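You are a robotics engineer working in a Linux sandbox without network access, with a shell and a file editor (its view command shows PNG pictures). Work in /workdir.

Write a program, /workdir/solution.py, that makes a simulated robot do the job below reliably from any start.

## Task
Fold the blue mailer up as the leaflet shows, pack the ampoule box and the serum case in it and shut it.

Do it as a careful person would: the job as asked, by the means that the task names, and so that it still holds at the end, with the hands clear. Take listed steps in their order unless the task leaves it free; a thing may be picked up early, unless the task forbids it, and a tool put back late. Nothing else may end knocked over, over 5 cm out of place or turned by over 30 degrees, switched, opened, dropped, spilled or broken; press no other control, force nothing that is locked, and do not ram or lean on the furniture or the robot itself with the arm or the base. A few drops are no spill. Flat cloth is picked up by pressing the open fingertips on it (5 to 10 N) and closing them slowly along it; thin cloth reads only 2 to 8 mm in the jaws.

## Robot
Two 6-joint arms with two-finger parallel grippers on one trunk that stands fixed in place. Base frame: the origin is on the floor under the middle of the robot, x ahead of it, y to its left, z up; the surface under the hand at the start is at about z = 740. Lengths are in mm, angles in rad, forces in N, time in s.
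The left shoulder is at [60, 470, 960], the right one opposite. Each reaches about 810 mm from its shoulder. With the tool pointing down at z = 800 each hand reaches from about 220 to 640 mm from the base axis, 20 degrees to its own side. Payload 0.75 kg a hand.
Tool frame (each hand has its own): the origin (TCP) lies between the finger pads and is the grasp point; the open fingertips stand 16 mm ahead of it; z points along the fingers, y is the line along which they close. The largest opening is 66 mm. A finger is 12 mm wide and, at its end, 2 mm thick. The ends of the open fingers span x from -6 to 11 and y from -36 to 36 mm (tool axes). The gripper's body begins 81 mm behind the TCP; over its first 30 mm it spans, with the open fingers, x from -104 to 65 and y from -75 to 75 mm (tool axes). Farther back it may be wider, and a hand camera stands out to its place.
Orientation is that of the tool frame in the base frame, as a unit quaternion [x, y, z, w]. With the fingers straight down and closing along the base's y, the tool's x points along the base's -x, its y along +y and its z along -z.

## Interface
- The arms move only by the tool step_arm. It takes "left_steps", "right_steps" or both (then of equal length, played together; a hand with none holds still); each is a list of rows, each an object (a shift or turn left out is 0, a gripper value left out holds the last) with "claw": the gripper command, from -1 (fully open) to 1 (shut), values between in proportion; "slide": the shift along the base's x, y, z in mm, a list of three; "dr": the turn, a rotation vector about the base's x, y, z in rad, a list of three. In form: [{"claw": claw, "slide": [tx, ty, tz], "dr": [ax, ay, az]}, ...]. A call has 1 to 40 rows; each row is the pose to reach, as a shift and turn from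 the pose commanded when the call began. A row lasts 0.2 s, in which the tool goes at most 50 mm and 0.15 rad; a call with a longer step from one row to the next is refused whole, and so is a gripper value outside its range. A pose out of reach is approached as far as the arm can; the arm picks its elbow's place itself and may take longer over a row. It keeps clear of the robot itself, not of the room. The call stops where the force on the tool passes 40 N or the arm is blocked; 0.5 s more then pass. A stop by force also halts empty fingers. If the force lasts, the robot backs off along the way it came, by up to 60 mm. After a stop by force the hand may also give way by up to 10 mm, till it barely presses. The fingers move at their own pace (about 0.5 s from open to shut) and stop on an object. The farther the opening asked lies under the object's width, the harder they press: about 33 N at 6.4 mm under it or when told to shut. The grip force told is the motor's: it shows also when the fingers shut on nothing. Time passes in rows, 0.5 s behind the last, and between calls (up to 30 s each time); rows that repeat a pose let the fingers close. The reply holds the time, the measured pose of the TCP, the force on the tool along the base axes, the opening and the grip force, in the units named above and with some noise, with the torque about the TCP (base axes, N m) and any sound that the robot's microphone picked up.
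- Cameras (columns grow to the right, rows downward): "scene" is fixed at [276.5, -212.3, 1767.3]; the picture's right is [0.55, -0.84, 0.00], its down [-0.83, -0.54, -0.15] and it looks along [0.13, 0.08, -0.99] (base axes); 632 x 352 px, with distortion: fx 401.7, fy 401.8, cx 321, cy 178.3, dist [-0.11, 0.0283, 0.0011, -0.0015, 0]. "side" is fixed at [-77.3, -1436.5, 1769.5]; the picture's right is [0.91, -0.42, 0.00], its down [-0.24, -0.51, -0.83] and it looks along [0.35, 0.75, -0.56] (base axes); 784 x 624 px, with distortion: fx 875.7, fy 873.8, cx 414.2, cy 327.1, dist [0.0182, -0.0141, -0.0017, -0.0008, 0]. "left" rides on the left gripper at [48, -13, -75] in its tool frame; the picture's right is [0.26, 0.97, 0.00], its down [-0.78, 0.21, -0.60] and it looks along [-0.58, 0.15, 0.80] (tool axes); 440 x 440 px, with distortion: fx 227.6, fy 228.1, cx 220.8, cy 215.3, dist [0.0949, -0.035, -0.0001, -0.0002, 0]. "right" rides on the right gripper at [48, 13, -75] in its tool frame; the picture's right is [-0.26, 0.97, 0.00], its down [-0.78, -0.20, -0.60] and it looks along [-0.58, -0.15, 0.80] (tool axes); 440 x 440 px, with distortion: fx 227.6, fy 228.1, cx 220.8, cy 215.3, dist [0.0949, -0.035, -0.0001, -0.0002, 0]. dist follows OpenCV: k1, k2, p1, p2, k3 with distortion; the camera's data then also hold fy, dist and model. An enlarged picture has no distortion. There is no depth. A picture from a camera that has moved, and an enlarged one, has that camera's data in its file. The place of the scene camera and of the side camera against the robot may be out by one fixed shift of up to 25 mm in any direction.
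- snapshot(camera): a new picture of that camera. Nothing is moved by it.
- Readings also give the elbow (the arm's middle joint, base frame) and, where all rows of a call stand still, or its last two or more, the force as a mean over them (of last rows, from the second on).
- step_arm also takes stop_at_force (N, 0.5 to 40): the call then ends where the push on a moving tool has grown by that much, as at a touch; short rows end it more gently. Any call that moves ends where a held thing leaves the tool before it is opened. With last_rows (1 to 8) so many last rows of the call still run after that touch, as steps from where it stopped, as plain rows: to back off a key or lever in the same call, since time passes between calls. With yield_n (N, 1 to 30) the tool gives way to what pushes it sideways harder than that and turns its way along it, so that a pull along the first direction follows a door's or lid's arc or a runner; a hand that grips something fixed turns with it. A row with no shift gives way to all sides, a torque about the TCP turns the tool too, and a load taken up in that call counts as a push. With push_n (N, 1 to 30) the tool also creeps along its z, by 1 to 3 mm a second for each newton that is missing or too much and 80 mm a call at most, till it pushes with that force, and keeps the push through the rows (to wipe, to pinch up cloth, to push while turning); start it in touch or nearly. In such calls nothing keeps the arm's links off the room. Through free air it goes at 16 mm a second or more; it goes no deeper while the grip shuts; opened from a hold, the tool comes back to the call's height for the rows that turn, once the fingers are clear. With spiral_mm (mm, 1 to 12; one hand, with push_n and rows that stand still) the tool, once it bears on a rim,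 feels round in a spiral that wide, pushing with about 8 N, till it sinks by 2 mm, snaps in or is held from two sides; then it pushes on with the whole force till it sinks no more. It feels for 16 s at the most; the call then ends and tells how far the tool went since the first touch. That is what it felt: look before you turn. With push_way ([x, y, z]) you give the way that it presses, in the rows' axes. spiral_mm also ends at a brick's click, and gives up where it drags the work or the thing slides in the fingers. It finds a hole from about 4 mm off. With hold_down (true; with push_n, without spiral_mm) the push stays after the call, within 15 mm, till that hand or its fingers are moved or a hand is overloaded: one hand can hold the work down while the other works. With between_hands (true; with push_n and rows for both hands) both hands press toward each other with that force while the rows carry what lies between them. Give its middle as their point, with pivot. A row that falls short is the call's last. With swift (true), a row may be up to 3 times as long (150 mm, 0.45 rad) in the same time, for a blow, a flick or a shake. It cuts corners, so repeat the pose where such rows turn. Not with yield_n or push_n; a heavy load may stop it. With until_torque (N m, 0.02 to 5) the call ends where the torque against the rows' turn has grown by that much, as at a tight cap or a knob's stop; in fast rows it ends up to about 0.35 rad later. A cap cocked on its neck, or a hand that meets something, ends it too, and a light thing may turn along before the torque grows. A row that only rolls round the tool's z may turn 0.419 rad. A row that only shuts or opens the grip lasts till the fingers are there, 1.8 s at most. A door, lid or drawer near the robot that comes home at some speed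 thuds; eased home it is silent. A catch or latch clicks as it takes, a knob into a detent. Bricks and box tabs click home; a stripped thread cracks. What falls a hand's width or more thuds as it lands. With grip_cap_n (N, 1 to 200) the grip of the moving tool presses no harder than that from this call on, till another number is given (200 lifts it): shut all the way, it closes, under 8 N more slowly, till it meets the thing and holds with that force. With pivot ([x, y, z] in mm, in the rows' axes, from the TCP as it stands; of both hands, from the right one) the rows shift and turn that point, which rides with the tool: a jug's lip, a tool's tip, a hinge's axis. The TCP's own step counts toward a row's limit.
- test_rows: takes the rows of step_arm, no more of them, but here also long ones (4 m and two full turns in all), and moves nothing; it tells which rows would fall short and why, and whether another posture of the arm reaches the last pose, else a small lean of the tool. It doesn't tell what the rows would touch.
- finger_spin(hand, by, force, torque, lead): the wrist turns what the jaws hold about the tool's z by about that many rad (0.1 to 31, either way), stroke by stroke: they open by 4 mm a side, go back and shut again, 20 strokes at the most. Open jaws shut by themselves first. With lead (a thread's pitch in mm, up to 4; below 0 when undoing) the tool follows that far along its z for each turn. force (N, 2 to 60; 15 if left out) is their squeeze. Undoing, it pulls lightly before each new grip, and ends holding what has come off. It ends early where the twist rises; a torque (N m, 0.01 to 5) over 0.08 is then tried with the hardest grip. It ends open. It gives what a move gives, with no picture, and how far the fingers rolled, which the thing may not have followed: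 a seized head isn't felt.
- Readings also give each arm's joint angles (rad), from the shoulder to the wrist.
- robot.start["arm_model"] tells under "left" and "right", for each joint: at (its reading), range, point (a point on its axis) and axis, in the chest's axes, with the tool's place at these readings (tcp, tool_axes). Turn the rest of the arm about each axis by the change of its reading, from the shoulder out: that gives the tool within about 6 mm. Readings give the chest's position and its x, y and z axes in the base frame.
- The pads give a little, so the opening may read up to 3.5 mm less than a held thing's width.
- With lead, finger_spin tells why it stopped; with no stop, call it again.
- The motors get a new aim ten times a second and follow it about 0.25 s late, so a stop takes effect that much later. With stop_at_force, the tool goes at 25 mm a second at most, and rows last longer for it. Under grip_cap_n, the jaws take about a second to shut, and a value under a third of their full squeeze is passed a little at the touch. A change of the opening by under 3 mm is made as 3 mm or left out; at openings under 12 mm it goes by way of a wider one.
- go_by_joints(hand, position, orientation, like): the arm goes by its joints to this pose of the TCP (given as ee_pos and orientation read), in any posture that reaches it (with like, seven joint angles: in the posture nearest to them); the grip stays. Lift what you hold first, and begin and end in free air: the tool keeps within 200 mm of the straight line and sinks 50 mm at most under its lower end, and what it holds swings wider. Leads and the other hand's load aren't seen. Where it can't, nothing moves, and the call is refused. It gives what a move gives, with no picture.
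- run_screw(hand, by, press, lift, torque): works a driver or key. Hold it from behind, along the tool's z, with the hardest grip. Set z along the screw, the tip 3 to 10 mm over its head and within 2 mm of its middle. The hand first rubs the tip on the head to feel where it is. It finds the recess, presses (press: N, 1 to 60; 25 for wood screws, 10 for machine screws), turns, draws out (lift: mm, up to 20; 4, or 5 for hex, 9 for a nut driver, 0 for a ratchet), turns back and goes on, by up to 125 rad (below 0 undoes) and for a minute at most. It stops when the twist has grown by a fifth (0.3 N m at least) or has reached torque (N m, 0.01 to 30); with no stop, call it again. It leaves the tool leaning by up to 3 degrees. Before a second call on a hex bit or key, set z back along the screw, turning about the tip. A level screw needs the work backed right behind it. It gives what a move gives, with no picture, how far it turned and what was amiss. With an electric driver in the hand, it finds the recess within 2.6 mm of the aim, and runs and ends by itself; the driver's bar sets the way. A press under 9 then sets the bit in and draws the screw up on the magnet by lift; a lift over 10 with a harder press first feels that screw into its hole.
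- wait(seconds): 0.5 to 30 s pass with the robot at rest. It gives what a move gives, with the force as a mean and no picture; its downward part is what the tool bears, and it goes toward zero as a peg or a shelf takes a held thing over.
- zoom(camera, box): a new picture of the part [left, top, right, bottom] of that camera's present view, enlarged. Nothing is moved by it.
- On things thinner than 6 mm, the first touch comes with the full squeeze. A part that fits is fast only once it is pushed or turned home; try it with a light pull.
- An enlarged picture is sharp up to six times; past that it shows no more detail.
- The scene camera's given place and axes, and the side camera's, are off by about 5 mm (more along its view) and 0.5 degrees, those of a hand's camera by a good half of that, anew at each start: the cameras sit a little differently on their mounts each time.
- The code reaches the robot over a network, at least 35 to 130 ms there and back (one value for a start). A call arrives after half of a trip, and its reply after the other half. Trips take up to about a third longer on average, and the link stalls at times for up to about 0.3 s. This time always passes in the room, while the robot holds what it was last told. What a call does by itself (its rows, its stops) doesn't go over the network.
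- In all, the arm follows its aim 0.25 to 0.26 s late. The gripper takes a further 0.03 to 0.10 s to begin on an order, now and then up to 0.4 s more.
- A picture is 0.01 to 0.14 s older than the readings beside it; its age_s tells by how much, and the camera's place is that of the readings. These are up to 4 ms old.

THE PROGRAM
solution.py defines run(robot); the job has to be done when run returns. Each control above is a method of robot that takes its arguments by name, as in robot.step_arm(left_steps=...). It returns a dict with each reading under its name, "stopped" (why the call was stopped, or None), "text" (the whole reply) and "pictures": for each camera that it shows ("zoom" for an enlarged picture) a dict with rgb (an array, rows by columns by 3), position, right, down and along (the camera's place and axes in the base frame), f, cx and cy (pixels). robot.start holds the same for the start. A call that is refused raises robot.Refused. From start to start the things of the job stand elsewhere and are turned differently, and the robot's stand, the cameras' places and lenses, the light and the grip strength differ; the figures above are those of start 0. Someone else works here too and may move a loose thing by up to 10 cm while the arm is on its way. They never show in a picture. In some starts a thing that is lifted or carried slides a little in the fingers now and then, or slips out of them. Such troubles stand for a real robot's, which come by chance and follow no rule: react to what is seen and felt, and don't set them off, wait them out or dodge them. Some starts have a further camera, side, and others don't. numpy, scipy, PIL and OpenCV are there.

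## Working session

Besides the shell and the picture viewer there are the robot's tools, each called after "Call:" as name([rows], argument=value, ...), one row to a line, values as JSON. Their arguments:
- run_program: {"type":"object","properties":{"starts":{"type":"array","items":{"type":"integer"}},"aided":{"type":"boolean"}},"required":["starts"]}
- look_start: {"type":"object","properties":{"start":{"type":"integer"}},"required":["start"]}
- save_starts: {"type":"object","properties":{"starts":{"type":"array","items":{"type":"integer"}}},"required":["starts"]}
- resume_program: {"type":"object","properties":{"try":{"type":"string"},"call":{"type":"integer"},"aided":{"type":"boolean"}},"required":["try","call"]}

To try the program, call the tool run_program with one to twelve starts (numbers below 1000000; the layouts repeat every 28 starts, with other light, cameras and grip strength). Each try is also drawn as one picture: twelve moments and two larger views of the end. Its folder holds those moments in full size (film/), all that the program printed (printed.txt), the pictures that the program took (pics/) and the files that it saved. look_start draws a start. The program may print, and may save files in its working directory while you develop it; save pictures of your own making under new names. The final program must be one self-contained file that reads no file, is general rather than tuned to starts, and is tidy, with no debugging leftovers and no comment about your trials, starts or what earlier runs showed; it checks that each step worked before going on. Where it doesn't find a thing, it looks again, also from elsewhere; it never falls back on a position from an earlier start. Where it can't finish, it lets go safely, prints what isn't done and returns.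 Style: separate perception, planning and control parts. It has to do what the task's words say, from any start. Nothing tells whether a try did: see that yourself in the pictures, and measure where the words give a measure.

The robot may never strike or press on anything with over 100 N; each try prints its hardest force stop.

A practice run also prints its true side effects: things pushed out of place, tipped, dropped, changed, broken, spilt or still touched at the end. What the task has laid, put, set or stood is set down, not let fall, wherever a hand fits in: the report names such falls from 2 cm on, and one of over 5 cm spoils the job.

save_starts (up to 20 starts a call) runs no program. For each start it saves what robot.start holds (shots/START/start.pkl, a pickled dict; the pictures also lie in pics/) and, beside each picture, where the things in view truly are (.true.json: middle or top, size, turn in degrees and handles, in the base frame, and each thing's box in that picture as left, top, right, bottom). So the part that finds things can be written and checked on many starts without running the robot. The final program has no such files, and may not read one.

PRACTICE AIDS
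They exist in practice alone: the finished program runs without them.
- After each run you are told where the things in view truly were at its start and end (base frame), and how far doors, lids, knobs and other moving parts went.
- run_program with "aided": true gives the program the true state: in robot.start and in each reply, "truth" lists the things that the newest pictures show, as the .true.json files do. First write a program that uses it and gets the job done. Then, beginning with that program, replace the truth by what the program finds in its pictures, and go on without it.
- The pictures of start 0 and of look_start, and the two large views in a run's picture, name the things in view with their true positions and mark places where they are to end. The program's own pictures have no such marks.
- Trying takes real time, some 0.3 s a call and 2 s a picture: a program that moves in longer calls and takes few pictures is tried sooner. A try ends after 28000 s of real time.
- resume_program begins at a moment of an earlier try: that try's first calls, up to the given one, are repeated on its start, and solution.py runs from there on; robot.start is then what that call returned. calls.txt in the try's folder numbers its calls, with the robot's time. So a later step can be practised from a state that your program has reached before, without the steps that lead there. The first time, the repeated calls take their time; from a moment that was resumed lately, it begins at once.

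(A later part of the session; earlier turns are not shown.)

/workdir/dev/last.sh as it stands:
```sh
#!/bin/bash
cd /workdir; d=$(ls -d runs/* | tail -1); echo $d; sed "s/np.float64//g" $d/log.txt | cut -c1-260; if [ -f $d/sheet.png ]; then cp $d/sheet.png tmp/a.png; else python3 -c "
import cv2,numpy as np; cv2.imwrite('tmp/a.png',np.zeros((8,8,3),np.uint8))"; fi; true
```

Call:
resume_program(try="040_start1", call=310, aided=true)

```text
start 1: the program ran to its end; ended at 539 s after 114 calls; force stops 0; side effects: trial box left front ear is still touched; trial box left back ear is still touched; picture: runs/045_start1/film.png
truly, at the start (base frame, mm): blue mailer middle [380.0, -159.0, 741.0], turned -94.0 degrees; ampoule box middle [359.0, 198.0, 749.0], turned 43.0 degrees; blue mailer inside top [384.0, -160.0, 743.0], turned -94.0 degrees; serum case middle [412.0, -496.0, 749.0], turned 93.0 degrees; blue mailer left inner wall middle [392.0, 31.0, 741.0], turned to 0.0 degrees (shut 90.0, open 0.0); blue mailer left wall top middle [390.0, -2.0, 741.0], turned to 0.0 degrees (shut 90.0, open 0.0); blue mailer left outer wall middle [388.0, -36.0, 741.0], turned to -0.0 degrees (shut 90.0, open 0.0); blue mailer left front ear middle [299.0, -38.0, 741.0], turned to -0.0 degrees (shut 90.0, open 0.0); blue mailer right inner wall middle [367.0, -350.0, 741.0], turned to 0.0 degrees (shut 90.0, open 0.0); blue mailer right wall top middle [369.0, -317.0, 741.0], turned to 0.0 degrees (shut 90.0, open 0.0); blue mailer left back ear middle [475.0, -49.0, 741.0], turned to 0.0 degrees (shut 90.0, open 0.0); blue mailer right outer wall middle [372.0, -283.0, 741.0], turned to -0.0 degrees (shut 90.0, open 0.0); blue mailer right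 back ear middle [460.0, -281.0, 741.0], turned to 0.0 degrees (shut 90.0, open 0.0); blue mailer right front ear middle [284.0, -269.0, 741.0], turned to -0.0 degrees (shut 90.0, open 0.0); blue mailer front wall middle [291.0, -154.0, 741.0], turned to 0.0 degrees (shut 90.0, open 0.0); blue mailer back wall middle [469.0, -165.0, 741.0], turned to -0.0 degrees (shut 90.0, open 0.0)
truly, at the end (base frame, mm): blue mailer middle [381.0, -57.0, 741.0], turned -90.0 degrees; ampoule box middle [555.0, 246.0, 749.0], turned 45.0 degrees; blue mailer inside top [385.0, -57.0, 743.0], turned -90.0 degrees; serum case middle [412.0, -496.0, 749.0], turned 93.0 degrees; blue mailer left front ear middle [348.0, 27.0, 771.0], turned to 102.2 degrees (shut 90.0, open 0.0); blue mailer left back ear middle [419.0, 28.0, 774.0], turned to 100.9 degrees (shut 90.0, open 0.0); blue mailer left outer wall middle [381.0, 67.0, 742.0], turned to 0.8 degrees (shut 90.0, open 0.0); blue mailer right lid wing middle [453.0, -161.0, 860.0], turned to 13.7 degrees (shut 90.0, open 0.0); blue mailer front wall middle [322.0, -57.0, 772.0], turned to 89.5 degrees (shut 90.0, open 0.0); blue mailer back wall middle [445.0, -57.0, 772.0], turned to 82.0 degrees (shut 90.0, open 0.0); blue mailer left lid wing middle [457.0, 48.0, 860.0], turned to 0.1 degrees (shut 90.0, open 0.0); blue mailer left wall top middle [381.0, 101.0, 743.0], turned to 4.9 degrees (shut 90.0, open 0.0); blue mailer lid middle [457.0, -57.0, 859.0], turned to -0.5 degrees (shut 90.0, open 0.0); blue mailer right front ear middle [348.0, -153.0, 771.0], turned to 78.3 degrees (shut 90.0, open 0.0); blue mailer right back ear middle [420.0, -154.0, 774.0], turned to 74.6 degrees (shut 90.0, open 0.0); blue mailer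 left inner wall middle [381.0, 133.0, 748.0], turned to 3.0 degrees (shut 90.0, open 0.0)
truly, parts that move: blue mailer left inner wall turns from 90 (shut) to 0 (open) degrees: 0 at the start, 0 to 3 on the way, 3 at the end; blue mailer left wall top turns from 90 (shut) to 0 (open) degrees: 0 at the start, -0.2 to 4.9 on the way, 4.9 at the end; blue mailer left outer wall turns from 90 (shut) to 0 (open) degrees: -0 at the start, -0.7 to 1.5 on the way, 0.8 at the end; blue mailer left front ear turns from 90 (shut) to 0 (open) degrees: -0 at the start, -0.9 to 144.3 on the way, 102.2 at the end; blue mailer right inner wall turns from 90 (shut) to 0 (open) degrees: 0 at the start, 0 to 20 on the way, 7.5 at the end; blue mailer right wall top turns from 90 (shut) to 0 (open) degrees: 0 at the start, 0 to 38 on the way, 16.1 at the end; blue mailer left back ear turns from 90 (shut) to 0 (open) degrees: 0 at the start, -1.4 to 154 on the way, 100.9 at the end; blue mailer right outer wall turns from 90 (shut) to 0 (open) degrees: -0 at the start, -0 to 20.9 on the way, 6.3 at the end
```

```bash
cd /workdir; dev/last.sh
```

```text
runs/045_start1
   pin body:L 10 [ 2.1  3.9 23.7]
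[] t=452 ([382.0, -57.0, 741.0], -90.0, 0) BW=53 FW=61 LBE=-1 LWT=5 RBE=75 RFE=78 RIW=5 RLW=14 RWT=7
   track [382.1 -56.5] yaw -89.8 [525. 490.] {'B': (53, (0.2)), 'F': (61, (0.4))}
[left back ear] t=462 ([382.0, -57.0, 741.0], -90.0, 0) BW=50 FW=61 LBE=154 LIW=3 LWT=5 RBE=75 RFE=78 RWT=7
[rest] t=465 ([382.0, -57.0, 741.0], -90.0, 0) BW=50 FW=61 LBE=80 LIW=3 LWT=5 RBE=75 RFE=78 RWT=7
   track [382.2 -56. ] yaw -89.7 [550. 514.] {'LBE': (81, (1.0)), 'B': (50, (0.2))}
[left front ear] t=473 ([382.0, -57.0, 741.0], -90.0, 0) BW=50 FW=56 LBE=80 LFE=144 LIW=3 LWT=5 RBE=75 RFE=78 RIW=5 RWT=7
[rest] t=477 ([382.0, -57.0, 741.0], -90.0, 0) BW=50 FW=56 LBE=80 LFE=75 LIW=3 LWT=5 RBE=75 RFE=78 RIW=5 RWT=7
   track [381.9 -56.5] yaw -89.7 [545. 506.] {'LFE': (75, (2.8)), 'F': (57, (0.5))}
[] t=477 ([382.0, -57.0, 741.0], -90.0, 0) BW=50 FW=56 LBE=80 LFE=75 LIW=3 LWT=5 RBE=75 RFE=78 RIW=5 RWT=7
   track [381.4 -56.1] yaw -89.7 [548. 509.] {'B': (50, (0.2)), 'F': (57, (0.5))}
MARK ears 356
  hook l tip [-72.   19.1  73.4] aim [-73.3  19.2  70.7] F [-3.3 -3.1  8.1] q 1.76 1.00 -2.30 op 65.5  
[hook] t=484 ([382.0, -58.0, 741.0], -90.0, 0) BW=50 FW=56 LBE=80 LFE=75 LIW=3 LWT=5 RBE=75 RFE=78 RWT=7
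  drag l tip [-69.1 -18.4  72.7] aim [-73.2 -16.1  64.6] F [ 0.7 -0.9  8.2] q 1.81 1.05 -2.21 op 64.5  
[drag] t=487 ([382.0, -58.0, 741.0], -90.0, 0) BW=88 FW=56 LBE=85 LFE=75 LWT=5 RBE=75 RFE=78 RWT=7
  both l tip [-70.1 -21.7  63.5] aim [-75.2 -20.1  53.2] F [ 0.5 -0.9  9.4] q 1.86 0.99 -2.41 op 64.5  
[both] t=489 ([382.0, -58.0, 741.0], -90.0, 0) BW=90 FW=56 LBE=85 LFE=75 LWT=5 RBE=75 RFE=78 RWT=7
  cinched l tip [-53.9  -1.   56.5] aim [-61.6  -6.6  31.2] F [4.3 5.1 9.3] q 1.99 0.89 -2.60 op 19.5  
[cinched] t=492 ([382.0, -58.0, 741.0], -90.0, 0) BW=82 FW=92 LBE=102 LFE=103 LWT=5 RBE=75 RFE=78 RWT=7
[] t=504 ([381.0, -57.0, 741.0], -90.0, 0) BW=82 FW=92 LBE=102 LFE=102 LIW=3 LWT=5 RBE=75 RFE=78
   track [381.7 -55.6] yaw -89.9 [583. 568.] {'B': (82, (0.1)), 'F': (92, (0.4))}
MARK g 387
[A1] t=515 ([382.0, -57.0, 744.0], -90.0, 1) BW=82 FW=89 LBE=103 LFE=104 LOW=2 RBE=75 RFE=80 RIW=20 RLW=14 ROW=21 RWT=38
[rest] t=519 ([381.0, -57.0, 741.0], -90.0, 0) BW=82 FW=89 LBE=101 LFE=102 LIW=3 LWT=5 RIW=8 RLW=14 RWT=16
   track [381.7 -55.4] yaw -89.8 [535. 462.] {}
[A2] t=532 ([381.0, -57.0, 741.0], -90.0, 0) BW=82 FW=90 LBE=101 LFE=102 LIW=3 LWT=5 RBE=75 RFE=78 RLW=14
[A3] t=535 ([381.0, -57.0, 741.0], -90.0, 0) BW=82 FW=90 LBE=101 LFE=102 LWT=5 RBE=75 RFE=78 RLW=14 ROW=6
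[rest] t=537 ([381.0, -57.0, 741.0], -90.0, 0) BW=82 FW=90 LBE=101 LFE=102 LIW=3 LWT=5 RBE=75 RFE=78 RLW=14
   track [382.1 -54.8] yaw -89.9 [397. 385.] {'B': (82, (0.1)), 'F': (89, (0.4))}
MARK prefold 424
```

```bash
cd /workdir; ls dev; wc -l dev/*.py
```

```text
base.py
dbg.py
dp.py
dry.py
e1.py
e10.py
e11.py
e12.py
e13.py
e14.py
e15.py
e16.py
e17.py
e18.py
e19.py
e2.py
e20.py
e21.py
e22.py
e23.py
e24.py
e25.py
e26.py
e27.py
e28.py
e29.py
e3.py
e30.py
e4.py
e5.py
e6.py
e7.py
e8.py
e9.py
job.py
last.sh
lib1.py
mk.py
mk.sh
model.py
off.py
parts.txt
plan.py
rig.py
see.py
t1.py
t2.py
t3.py
t4.py
t5.py
t6.py
   145 dev/base.py
   154 dev/dbg.py
    17 dev/dp.py
    42 dev/dry.py
    24 dev/e1.py
    20 dev/e10.py
    24 dev/e11.py
    17 dev/e12.py
    20 dev/e13.py
    18 dev/e14.py
     8 dev/e15.py
    17 dev/e16.py
    18 dev/e17.py
    20 dev/e18.py
    22 dev/e19.py
    31 dev/e2.py
    25 dev/e20.py
    14 dev/e21.py
    22 dev/e22.py
    27 dev/e23.py
    32 dev/e24.py
    25 dev/e25.py
     5 dev/e26.py
    10 dev/e27.py
    12 dev/e28.py
     6 dev/e29.py
    27 dev/e3.py
    10 dev/e30.py
    24 dev/e4.py
    27 dev/e5.py
    41 dev/e6.py
    12 dev/e7.py
    37 dev/e8.py
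    37 dev/e9.py
   180 dev/job.py
   115 dev/lib1.py
    13 dev/mk.py
   107 dev/model.py
    22 dev/off.py
    56 dev/plan.py
   129 dev/rig.py
   183 dev/see.py
    11 dev/t1.py
    12 dev/t2.py
    37 dev/t3.py
    17 dev/t4.py
    16 dev/t5.py
    15 dev/t6.py
  1903 total
```

```bash
cd /workdir/dev; cat job.py
```

```text
MIRROR = np.diag([-1.0, 1.0, 1.0])
XAXIS, YAXIS = np.eye(3)[:2]
def other(h): return HANDS[h == 'left']
class Bench:
    """Poses written for the right side of the mailer; for the left hand they are mirrored."""
    def __init__(self, rig, h):
        self.rig, self.h = rig, h
        self.M = MIRROR if h == 'left' else np.eye(3)
    def pose(self, R, tip, side=0.0):
        R = self.M @ R @ np.diag([1, self.M[0, 0], 1])
        return self.rig.sight.mailer.T @ frame(R, self.M @ np.asarray(tip, float) - R @ [2.5, side * self.M[0, 0], 16])
    def vec(self, v):
        return self.rig.sight.mailer.T[:3, :3] @ self.M @ np.asarray(v, float)
    def angle(self, name):
        A = self.rig.sight.mailer.angles
        return A[name] if name in A else A[self.h + ' ' + name]
    def run(self, poses, claw=None, push=None, **opts):
        if CHECK:
            for T in poses[::max(1, len(poses) // 4)] + poses[-1:]: pass
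        r = self.rig.play({self.h: self.rig.rows(self.h, poses, claw, push)}, **opts)
        if r: print('   STOP', r[:80])
CHECK = False
def observe(rig, tag='', slack=5, shot=None):
    state(rig, tag); rig.sight.mailer = rig.sight.mailer.folded(angles(rig)); track(rig, slack)
    if shot is not None: look(rig, apply(rig.sight.mailer.T, shot[:3]), shot[3], tag)
def press(rig, h, X, Y, azs, tilts, F=15, op=66, roll=180):
    B = Bench(rig, h)
    def T(az, tilt):
        R = R_of(180 + az, tilt, roll)
        return B.pose(R, np.array([X, Y, 3.5]) - R @ [5.5 * np.sign(-R[2, 0]), 0, 0])
    az, tilt = max(((a, t) for t in tilts for a in azs), key=lambda k: min(1, ease(h, [T(*k)], NEAR)))
    T = T(az, tilt); print('   press', h, X, Y, 'az', az, 'tilt', tilt, clear(rig.sight.mailer, T, op))
    goto(rig, h, shifted(T, -T[:3, 2] * 40 + UP * 110), claw=claw(op))
    rig.move(h, shifted(T, 12 * UP), 20); rig.learn(h)
    B.run([shifted(T, 6 * UP), T, T, T, T], push=np.outer([0, 0, 0.3, 0.7, 1], -UP * F))
    return T
def pin_base(rig, h, X=30, op=44, F=15):
    B = Bench(rig, h); R = rot(XAXIS, rad(10)) @ orient(XAXIS, 0); T = B.pose(R, np.array([X, -5, 3.5]) + R @ [5.5, 0, 0])
    goto(rig, h, shifted(T, UP * 120), claw=claw(op)); rig.move(h, shifted(T, 12 * UP), 20); rig.learn(h)
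    B.run([shifted(T, 6 * UP), T, T, T, T], push=np.outer([0, 0, 0.3, 0.7, 1], -UP * F))
    print('   pin', clear(rig.sight.mailer.folded({'back': 90, 'front': 90}), T, op), rig.force(h))
    return T
def pry(rig, h, E, n, r, top, flip, names):
    B = Bench(rig, h); n = unit(n); E = np.array(E, float)
    R = orient(n * flip, -9 * flip)
    P = lambda a, out, dz=0: B.pose(R, E + n * ((r + out) * math.cos(rad(a)) - r) + UP * (1.5 + dz + (r + out) * math.sin(rad(a))), 33 * flip)
    goto(rig, h, P(0, 15, 80), claw=-1)
    for k in range(3):
        for cap, A in ((4, [2, 4]), (5, np.linspace(3, top, 9))):
            rig.move(h, P(0, 6, 10), 15, claw=-1, hold=2); rig.learn(h)
            B.run([P(0, 4, 4), P(0, 4, 0), P(0, 4, -1.5), P(0, 4, -1.5)], push=np.outer([0, 0, .5, 1], -UP * 2))
            B.run([P(0, 3, -1.5)] * 5, claw=claw(44), push=-B.vec(n) * 1.5 - UP * 3, grip_cap_n=cap); o0 = rig.now[h + '_opening']
            B.run([P(a, 2) for a in A], push=-B.vec(n) * 2.5); o1 = rig.now[h + '_opening']
            if cap == 5: state(rig, 'lift op %.1f -> %.1f' % (o0, o1))
            rig.move(h, P(A[-1], 10), 3, claw=-1, hold=2)
        state(rig, '   rest')
        if sum(angles(rig)[k] for k in names) > 7: break
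    rig.move(h, P(A[-1], 15, 40), grip_cap_n=200)
def carry(rig, h, A, B):
    """A, B: (x, y, yaw) of the item's middle"""
    def grip(p, near):
        C = [frame(axes(-UP, rot(UP, rad(p[2] + s)) @ XAXIS), [p[0], p[1], 740 + 16 + 3]) for s in (90, -90)]
        return min(C, key=lambda T: abs(posture(h, T, NEAR)[5] - near) if posture(h, T, NEAR) is not None else 9)
    a = grip(A, 0); b = grip(B, posture(h, a, NEAR)[5])
    goto(rig, h, shifted(a, UP * 70), claw=-1); rig.move(h, shifted(a, UP * 25), 15); rig.learn(h); rig.move(h, a, 10)
    rig.move(h, a, claw=claw(46), hold=4); print('   grip', rig.now[h + '_opening'])
    rig.move(h, [shifted(a, UP * 60), shifted(b, UP * 60), shifted(b, UP * 8)], 20); rig.move(h, b, 4); rig.move(h, b, claw=-1, hold=3); rig.move(h, shifted(b, UP * 90))

def s_clear(rig):
    t = TRUTH['ampoule box']; carry(rig, 'left', [*t['centre'][:2], t['yaw']], [555, 245, 45])
    observe(rig); slide(rig, 322, -70); observe(rig, 'slid')
def s_inner(rig):
    for h in HANDS:
        press(rig, other(h), 55, 0, (0, -15, 15), (20, 28, 12, 36)); observe(rig)
        pry(rig, h, [221.6, 0, 0], XAXIS, 63, 48, 1, [h + ' inner', h + ' top'])
        release(rig, other(h)); park(rig, other(h))
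def s_wing(rig):
    h = 'right'; B = Bench(rig, h)
    press(rig, 'left', 45, 190, (0, -15, -30), (20, 28, 36, 44)); observe(rig)
    pry(rig, h, [134.8, 192, 0], XAXIS, 53, 31, 1, ['right wing'])
    goto(rig, h, B.pose(R_W0, [160, 192, 60], 33), claw=-1); rig.move(h, B.pose(R_W0, [148, 192, 8], 33), 15); rig.learn(h)
    rig.move(h, [B.pose(R_W0, [140, 192, 2.5], 33), B.pose(R_W0, [100, 192, 2.5], 33)], 5)
    release(rig, 'left')
    press(rig, 'left', 60, -35, (-25, -10, -40), (20, 28, 12), op=50); observe(rig)
    Q = lambda a: wingpose(rig, a)
    rig.move(h, [Q(a) for a in [1, 2, 3, 4, 6, 8, 10, 12, *range(15, 97, 4), *range(90, 24, -6)]]); rig.move(h, shifted(Q(28), B.vec([90, 0, 30]))); observe(rig, 'sweep 1')
    release(rig, 'left'); park(rig, h)
def s_front(rig):
    h = 'right'; B = Bench(rig, h)
    H = press(rig, 'left', 25, 25, (0, -10), (44,), op=30, F=18)
    drag(rig, 'left', H, 380, -60, 18); observe(rig, 'dragged', 8)
    pry(rig, h, [30, -121, 0], -YAXIS, 62, 39, -1, ['front'])
    c = Crease(rig, [80, -59, 1.5], [0, -1, 0], 1); r = 62
    rig.move(h, [c.pose([80, -130, 30], 9), c.pose([80, -128, 10], 9)], 15); rig.learn(h)
    rig.move(h, c.pose([80, -123, 1], 9), 5)
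    A = np.arange(10, 60, 5)
    B.run([c.pose(c.at(a, r) - UP * 9, 9) for a in A], push=[-c.MR @ c.out * np.interp(a, [35, 60], [3, 1]) for a in A])
    P = lambda a: c.pose(c.at(a, 48, 2.5), 9)
    rig.move(h, [P(a) for a in (75, 90, 105)], 8)
    A = np.arange(110, 141, 5)
    B.run([P(a) for a in A], push=[c.MR @ c.radial(a + 90) * 3 for a in A]); state(rig, 'over')
    rig.move(h, [P(a) for a in range(130, 59, -10)] + [c.pose([80, -95, 45], 9), c.pose([80, -95, 120], 9)], 15); observe(rig, 'rest')
    release(rig, 'left')
def s_back(rig):
    h = 'right'; B = Bench(rig, h); Q = lambda a: wingpose(rig, a)
    press(rig, 'left', 182, -10, (0, -15, 15), (32, 38, 26), op=50); observe(rig)
    a0 = int(B.angle('back')) - 12
    goto(rig, h, shifted(Q(a0), B.vec([90, 0, 30])), claw=-1); rig.move(h, Q(a0), 15)
    rig.move(h, [Q(a) for a in range(a0, 143, 4)]); state(rig, 'sweep 2')
    rig.move(h, [Q(a) for a in range(136, 55, -6)]); rig.move(h, shifted(Q(58), B.vec([90, 0, 30]))); observe(rig, 'rest', shot=(0, 30, 60, 220))
def R_of(az, tilt, roll):
    d = dirn(az, tilt); return rot(d, rad(roll)) @ axes(d, [math.cos(rad(az + 270)), math.sin(rad(az + 270)), 0])
def fit(rig, loose, tag='', slack=3, shot=None, cams=('scene',)):
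    state(rig, tag); rig.sight.mailer = rig.sight.mailer.folded(angles(rig)); track(rig, slack, loose, cams)
    if shot is not None: look(rig, apply(rig.sight.mailer.T, shot[:3]), shot[3], tag)
def ear_path(B, wall, a, top=152):
    sy = 1 if wall == 'back' else -1; out = []
    for e in [-25, -10, *np.linspace(5, top, 14)]:
        r, s = np.interp(e, [100, 150], [38, 32]), np.interp(e, [-25, 0, 100], [46, 40, 30])
        R = R_of(np.interp(e, [0, 90, 150], [175, 175, 168] if wall == 'back' else [178, 184, 195]), np.interp(e, [-12, 60, 130], [52, 57, 59]), 180)
        out.append((e, B.pose(R, on('right %s ear' % wall, {wall: a, 'right %s ear' % wall: e}, [89.8 + r, sy * (59 + s), -2]))))
    return out
def fold_ears(rig, h):
    B = Bench(rig, h)
    for wall in ('back', 'front'):
        path = ear_path(B, wall, B.angle(wall)); name = '%s %s ear' % (h, wall)
        if 'Fake' in globals():
            for e, T in path[::3]: print('     ', name, round(e), clear(rig.sight.mailer.folded({name: max(e, 0)}), T, 0), '%.1f' % ease(h, [T], NEAR))
        path = [T for _, T in path]
        goto(rig, h, shifted(path[0], B.vec([50, 0, 25])), claw=1); rig.move(h, path[0], 20); rig.learn(h)
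        rig.move(h, path); state(rig, name)
        rig.move(h, path[:7:-1] + [shifted(path[8], -path[8][:3, 2] * 80)]); fit(rig, {name: 8, wall: 8}, 'rest')
def chamfer(wall, w, e):
    return on('right %s ear' % wall, {wall: w, 'right %s ear' % wall: e}, [89.8 + 45, (59 + 49.9) * (1 if wall == 'back' else -1), 1.5])
def gpose(B, Pb, Pf):
    """both fingers' lower inner edges on the two points"""
    op = min(66, np.linalg.norm(Pb - Pf) - 5); y = unit(Pb - Pf)
    R = axes(np.cross(y, np.cross(dirn(180, 70.5), y)), -y)
    return B.pose(R, Pb - R @ [5.5 + 8.9, -2.5, -25], -op / 2), op
def cinch(rig, h, F=12, top=92, e1=100):
    B = Bench(rig, h); wb, wf, eb, ef = (B.angle(n) for n in ('back', 'front', 'back ear', 'front ear'))
    Pf = chamfer('front', wf, ef); w1 = next(w for w in np.arange(wb, 95) if np.linalg.norm(chamfer('back', w, eb) - Pf) < 71)
    def one(w, lift, dz=0):
        Pb = chamfer('back', w, eb) + UP * dz; d = Pf - chamfer('back', w1, eb); d[2] = Pf[2] + lift + dz - Pb[2]
        return gpose(B, Pb, Pb + unit(d) * 71)[0]
    goto(rig, h, shifted(one(wb, 11, 45), B.vec([30, 0, 0])), claw=-1); rig.move(h, one(wb, 11, 10), 15); rig.learn(h)
    B.run([one(wb, 11, dz) for dz in (5, 0, 0, 0)], push=np.outer([0, 1, 3, 4], -UP)); yield 'hook'
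    B.run([one(w, 11) for w in np.linspace(wb, w1, 8)], push=-UP * 4); yield 'drag'
    B.run([one(w1, l) for l in (7, 3, 0, -1, -1)], push=np.outer([4, 4, 5, 6, 7], -UP)); yield 'both'
    t = np.linspace(0, 1, 9)[1:]
    G = [gpose(B, chamfer('back', w1 + (top - w1) * k, eb + (e1 - eb) * k), chamfer('front', wf + (top - wf) * k, ef + (e1 - ef) * k)) for k in t]
    B.run([g[0] for g in G], claw=[claw(g[1]) for g in G], push=np.outer(7 + (F - 7) * t, -UP)); yield 'cinched'
class Side:
    def __init__(self, rig, h, flip=1):
        self.B, self.rig, self.h, self.flip = Bench(rig, h), rig, h, flip
        self.c = Crease(rig, [93.2, 0, 1.5], [1, 0, 0], 1)
    def pose(self, tip, tilt, side, lean=0):
        return self.B.pose(rot(XAXIS, rad(lean)) @ orient(XAXIS * self.flip, -tilt * self.flip), tip, side * self.flip)
    def A(self, a, b, tilt, lean, out=0):
        c = self.c
        return self.pose((chain(c, a, b, 60.5) + c.radial(270 - tilt) * 12 if a + b < 115 else chain(c, a, b, 48)) + XAXIS * out, tilt, 33, lean)
    def Bp(self, a, b, t, op=66, n=2.5, lean=14):
        return self.pose(chain(self.c, a, b, 45, n), t, -op / 2, lean)
    def now(self):
        return self.B.angle('outer'), self.B.angle('inner') + self.B.angle('top')
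def prefold(rig, h):
    s = Side(rig, h, -1); c = s.c; a, b = s.now(); shot = (-SIDE[h] * 100, 0, 50, 130)
    e = chain(c, 0, b, 60.5)
    goto(rig, h, s.pose([e[0] + 15, 0, 70], 25, 33), claw=-1); rig.move(h, s.pose([e[0] + 10, 0, 12], 25, 33), 15); rig.learn(h)
    rig.move(h, [s.pose([e[0] + 4, 0, 1.5], 25, 33), s.pose([e[0] - 6, 0, 1.5], 25, 33)], 5)
    K = dense([(0, b, 25, 0), (10, 22, 25, 0), (20, 32, 25, 0), (30, 47, 25, 0)], 5)
    s.B.run([s.A(*k) for k in K]); state(rig, 'A1')
    rig.move(h, [s.A(20, 32, 25, 0), s.A(10, 20, 25, 0, 15), shifted(s.A(10, 20, 25, 0, 20), UP * 60)], 15); fit(rig, {}, 'rest', shot=shot)
    s = Side(rig, h, 1); a, b = (12, 21) if 'Fake' in globals() else s.now()
    goto(rig, h, shifted(s.A(a, b, 12, 0, 14), UP * 60)); rig.move(h, s.A(a, b, 12, 0, 12), 15); rig.learn(h)
    K = dense([(a, b, 12, 0), (22, 36, 12, 2), (35, 50, 12, 8), (50, 65, 12, 14), (70, 75, 12, 14), (88, 90, 12, 14)], 5)
    s.B.run([s.A(*k) for k in K]); see(rig, 'A2', shot[:3], 130)
    s.B.run([s.A(*k) for k in dense([(88, 90, 12, 14), (90, 105, 10, 14), (90, 120, 10, 14)])]); see(rig, 'A3', shot[:3], 130)
    rig.move(h, [s.pose(chain(c, 80, 70, 48, 25), 12, 33, 14), s.pose(chain(c, 60, 60, 60, 25) + UP * 15, 12, 33, 14)]); fit(rig, {'back': 8, 'front': 8}, 'rest', shot=shot)
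```

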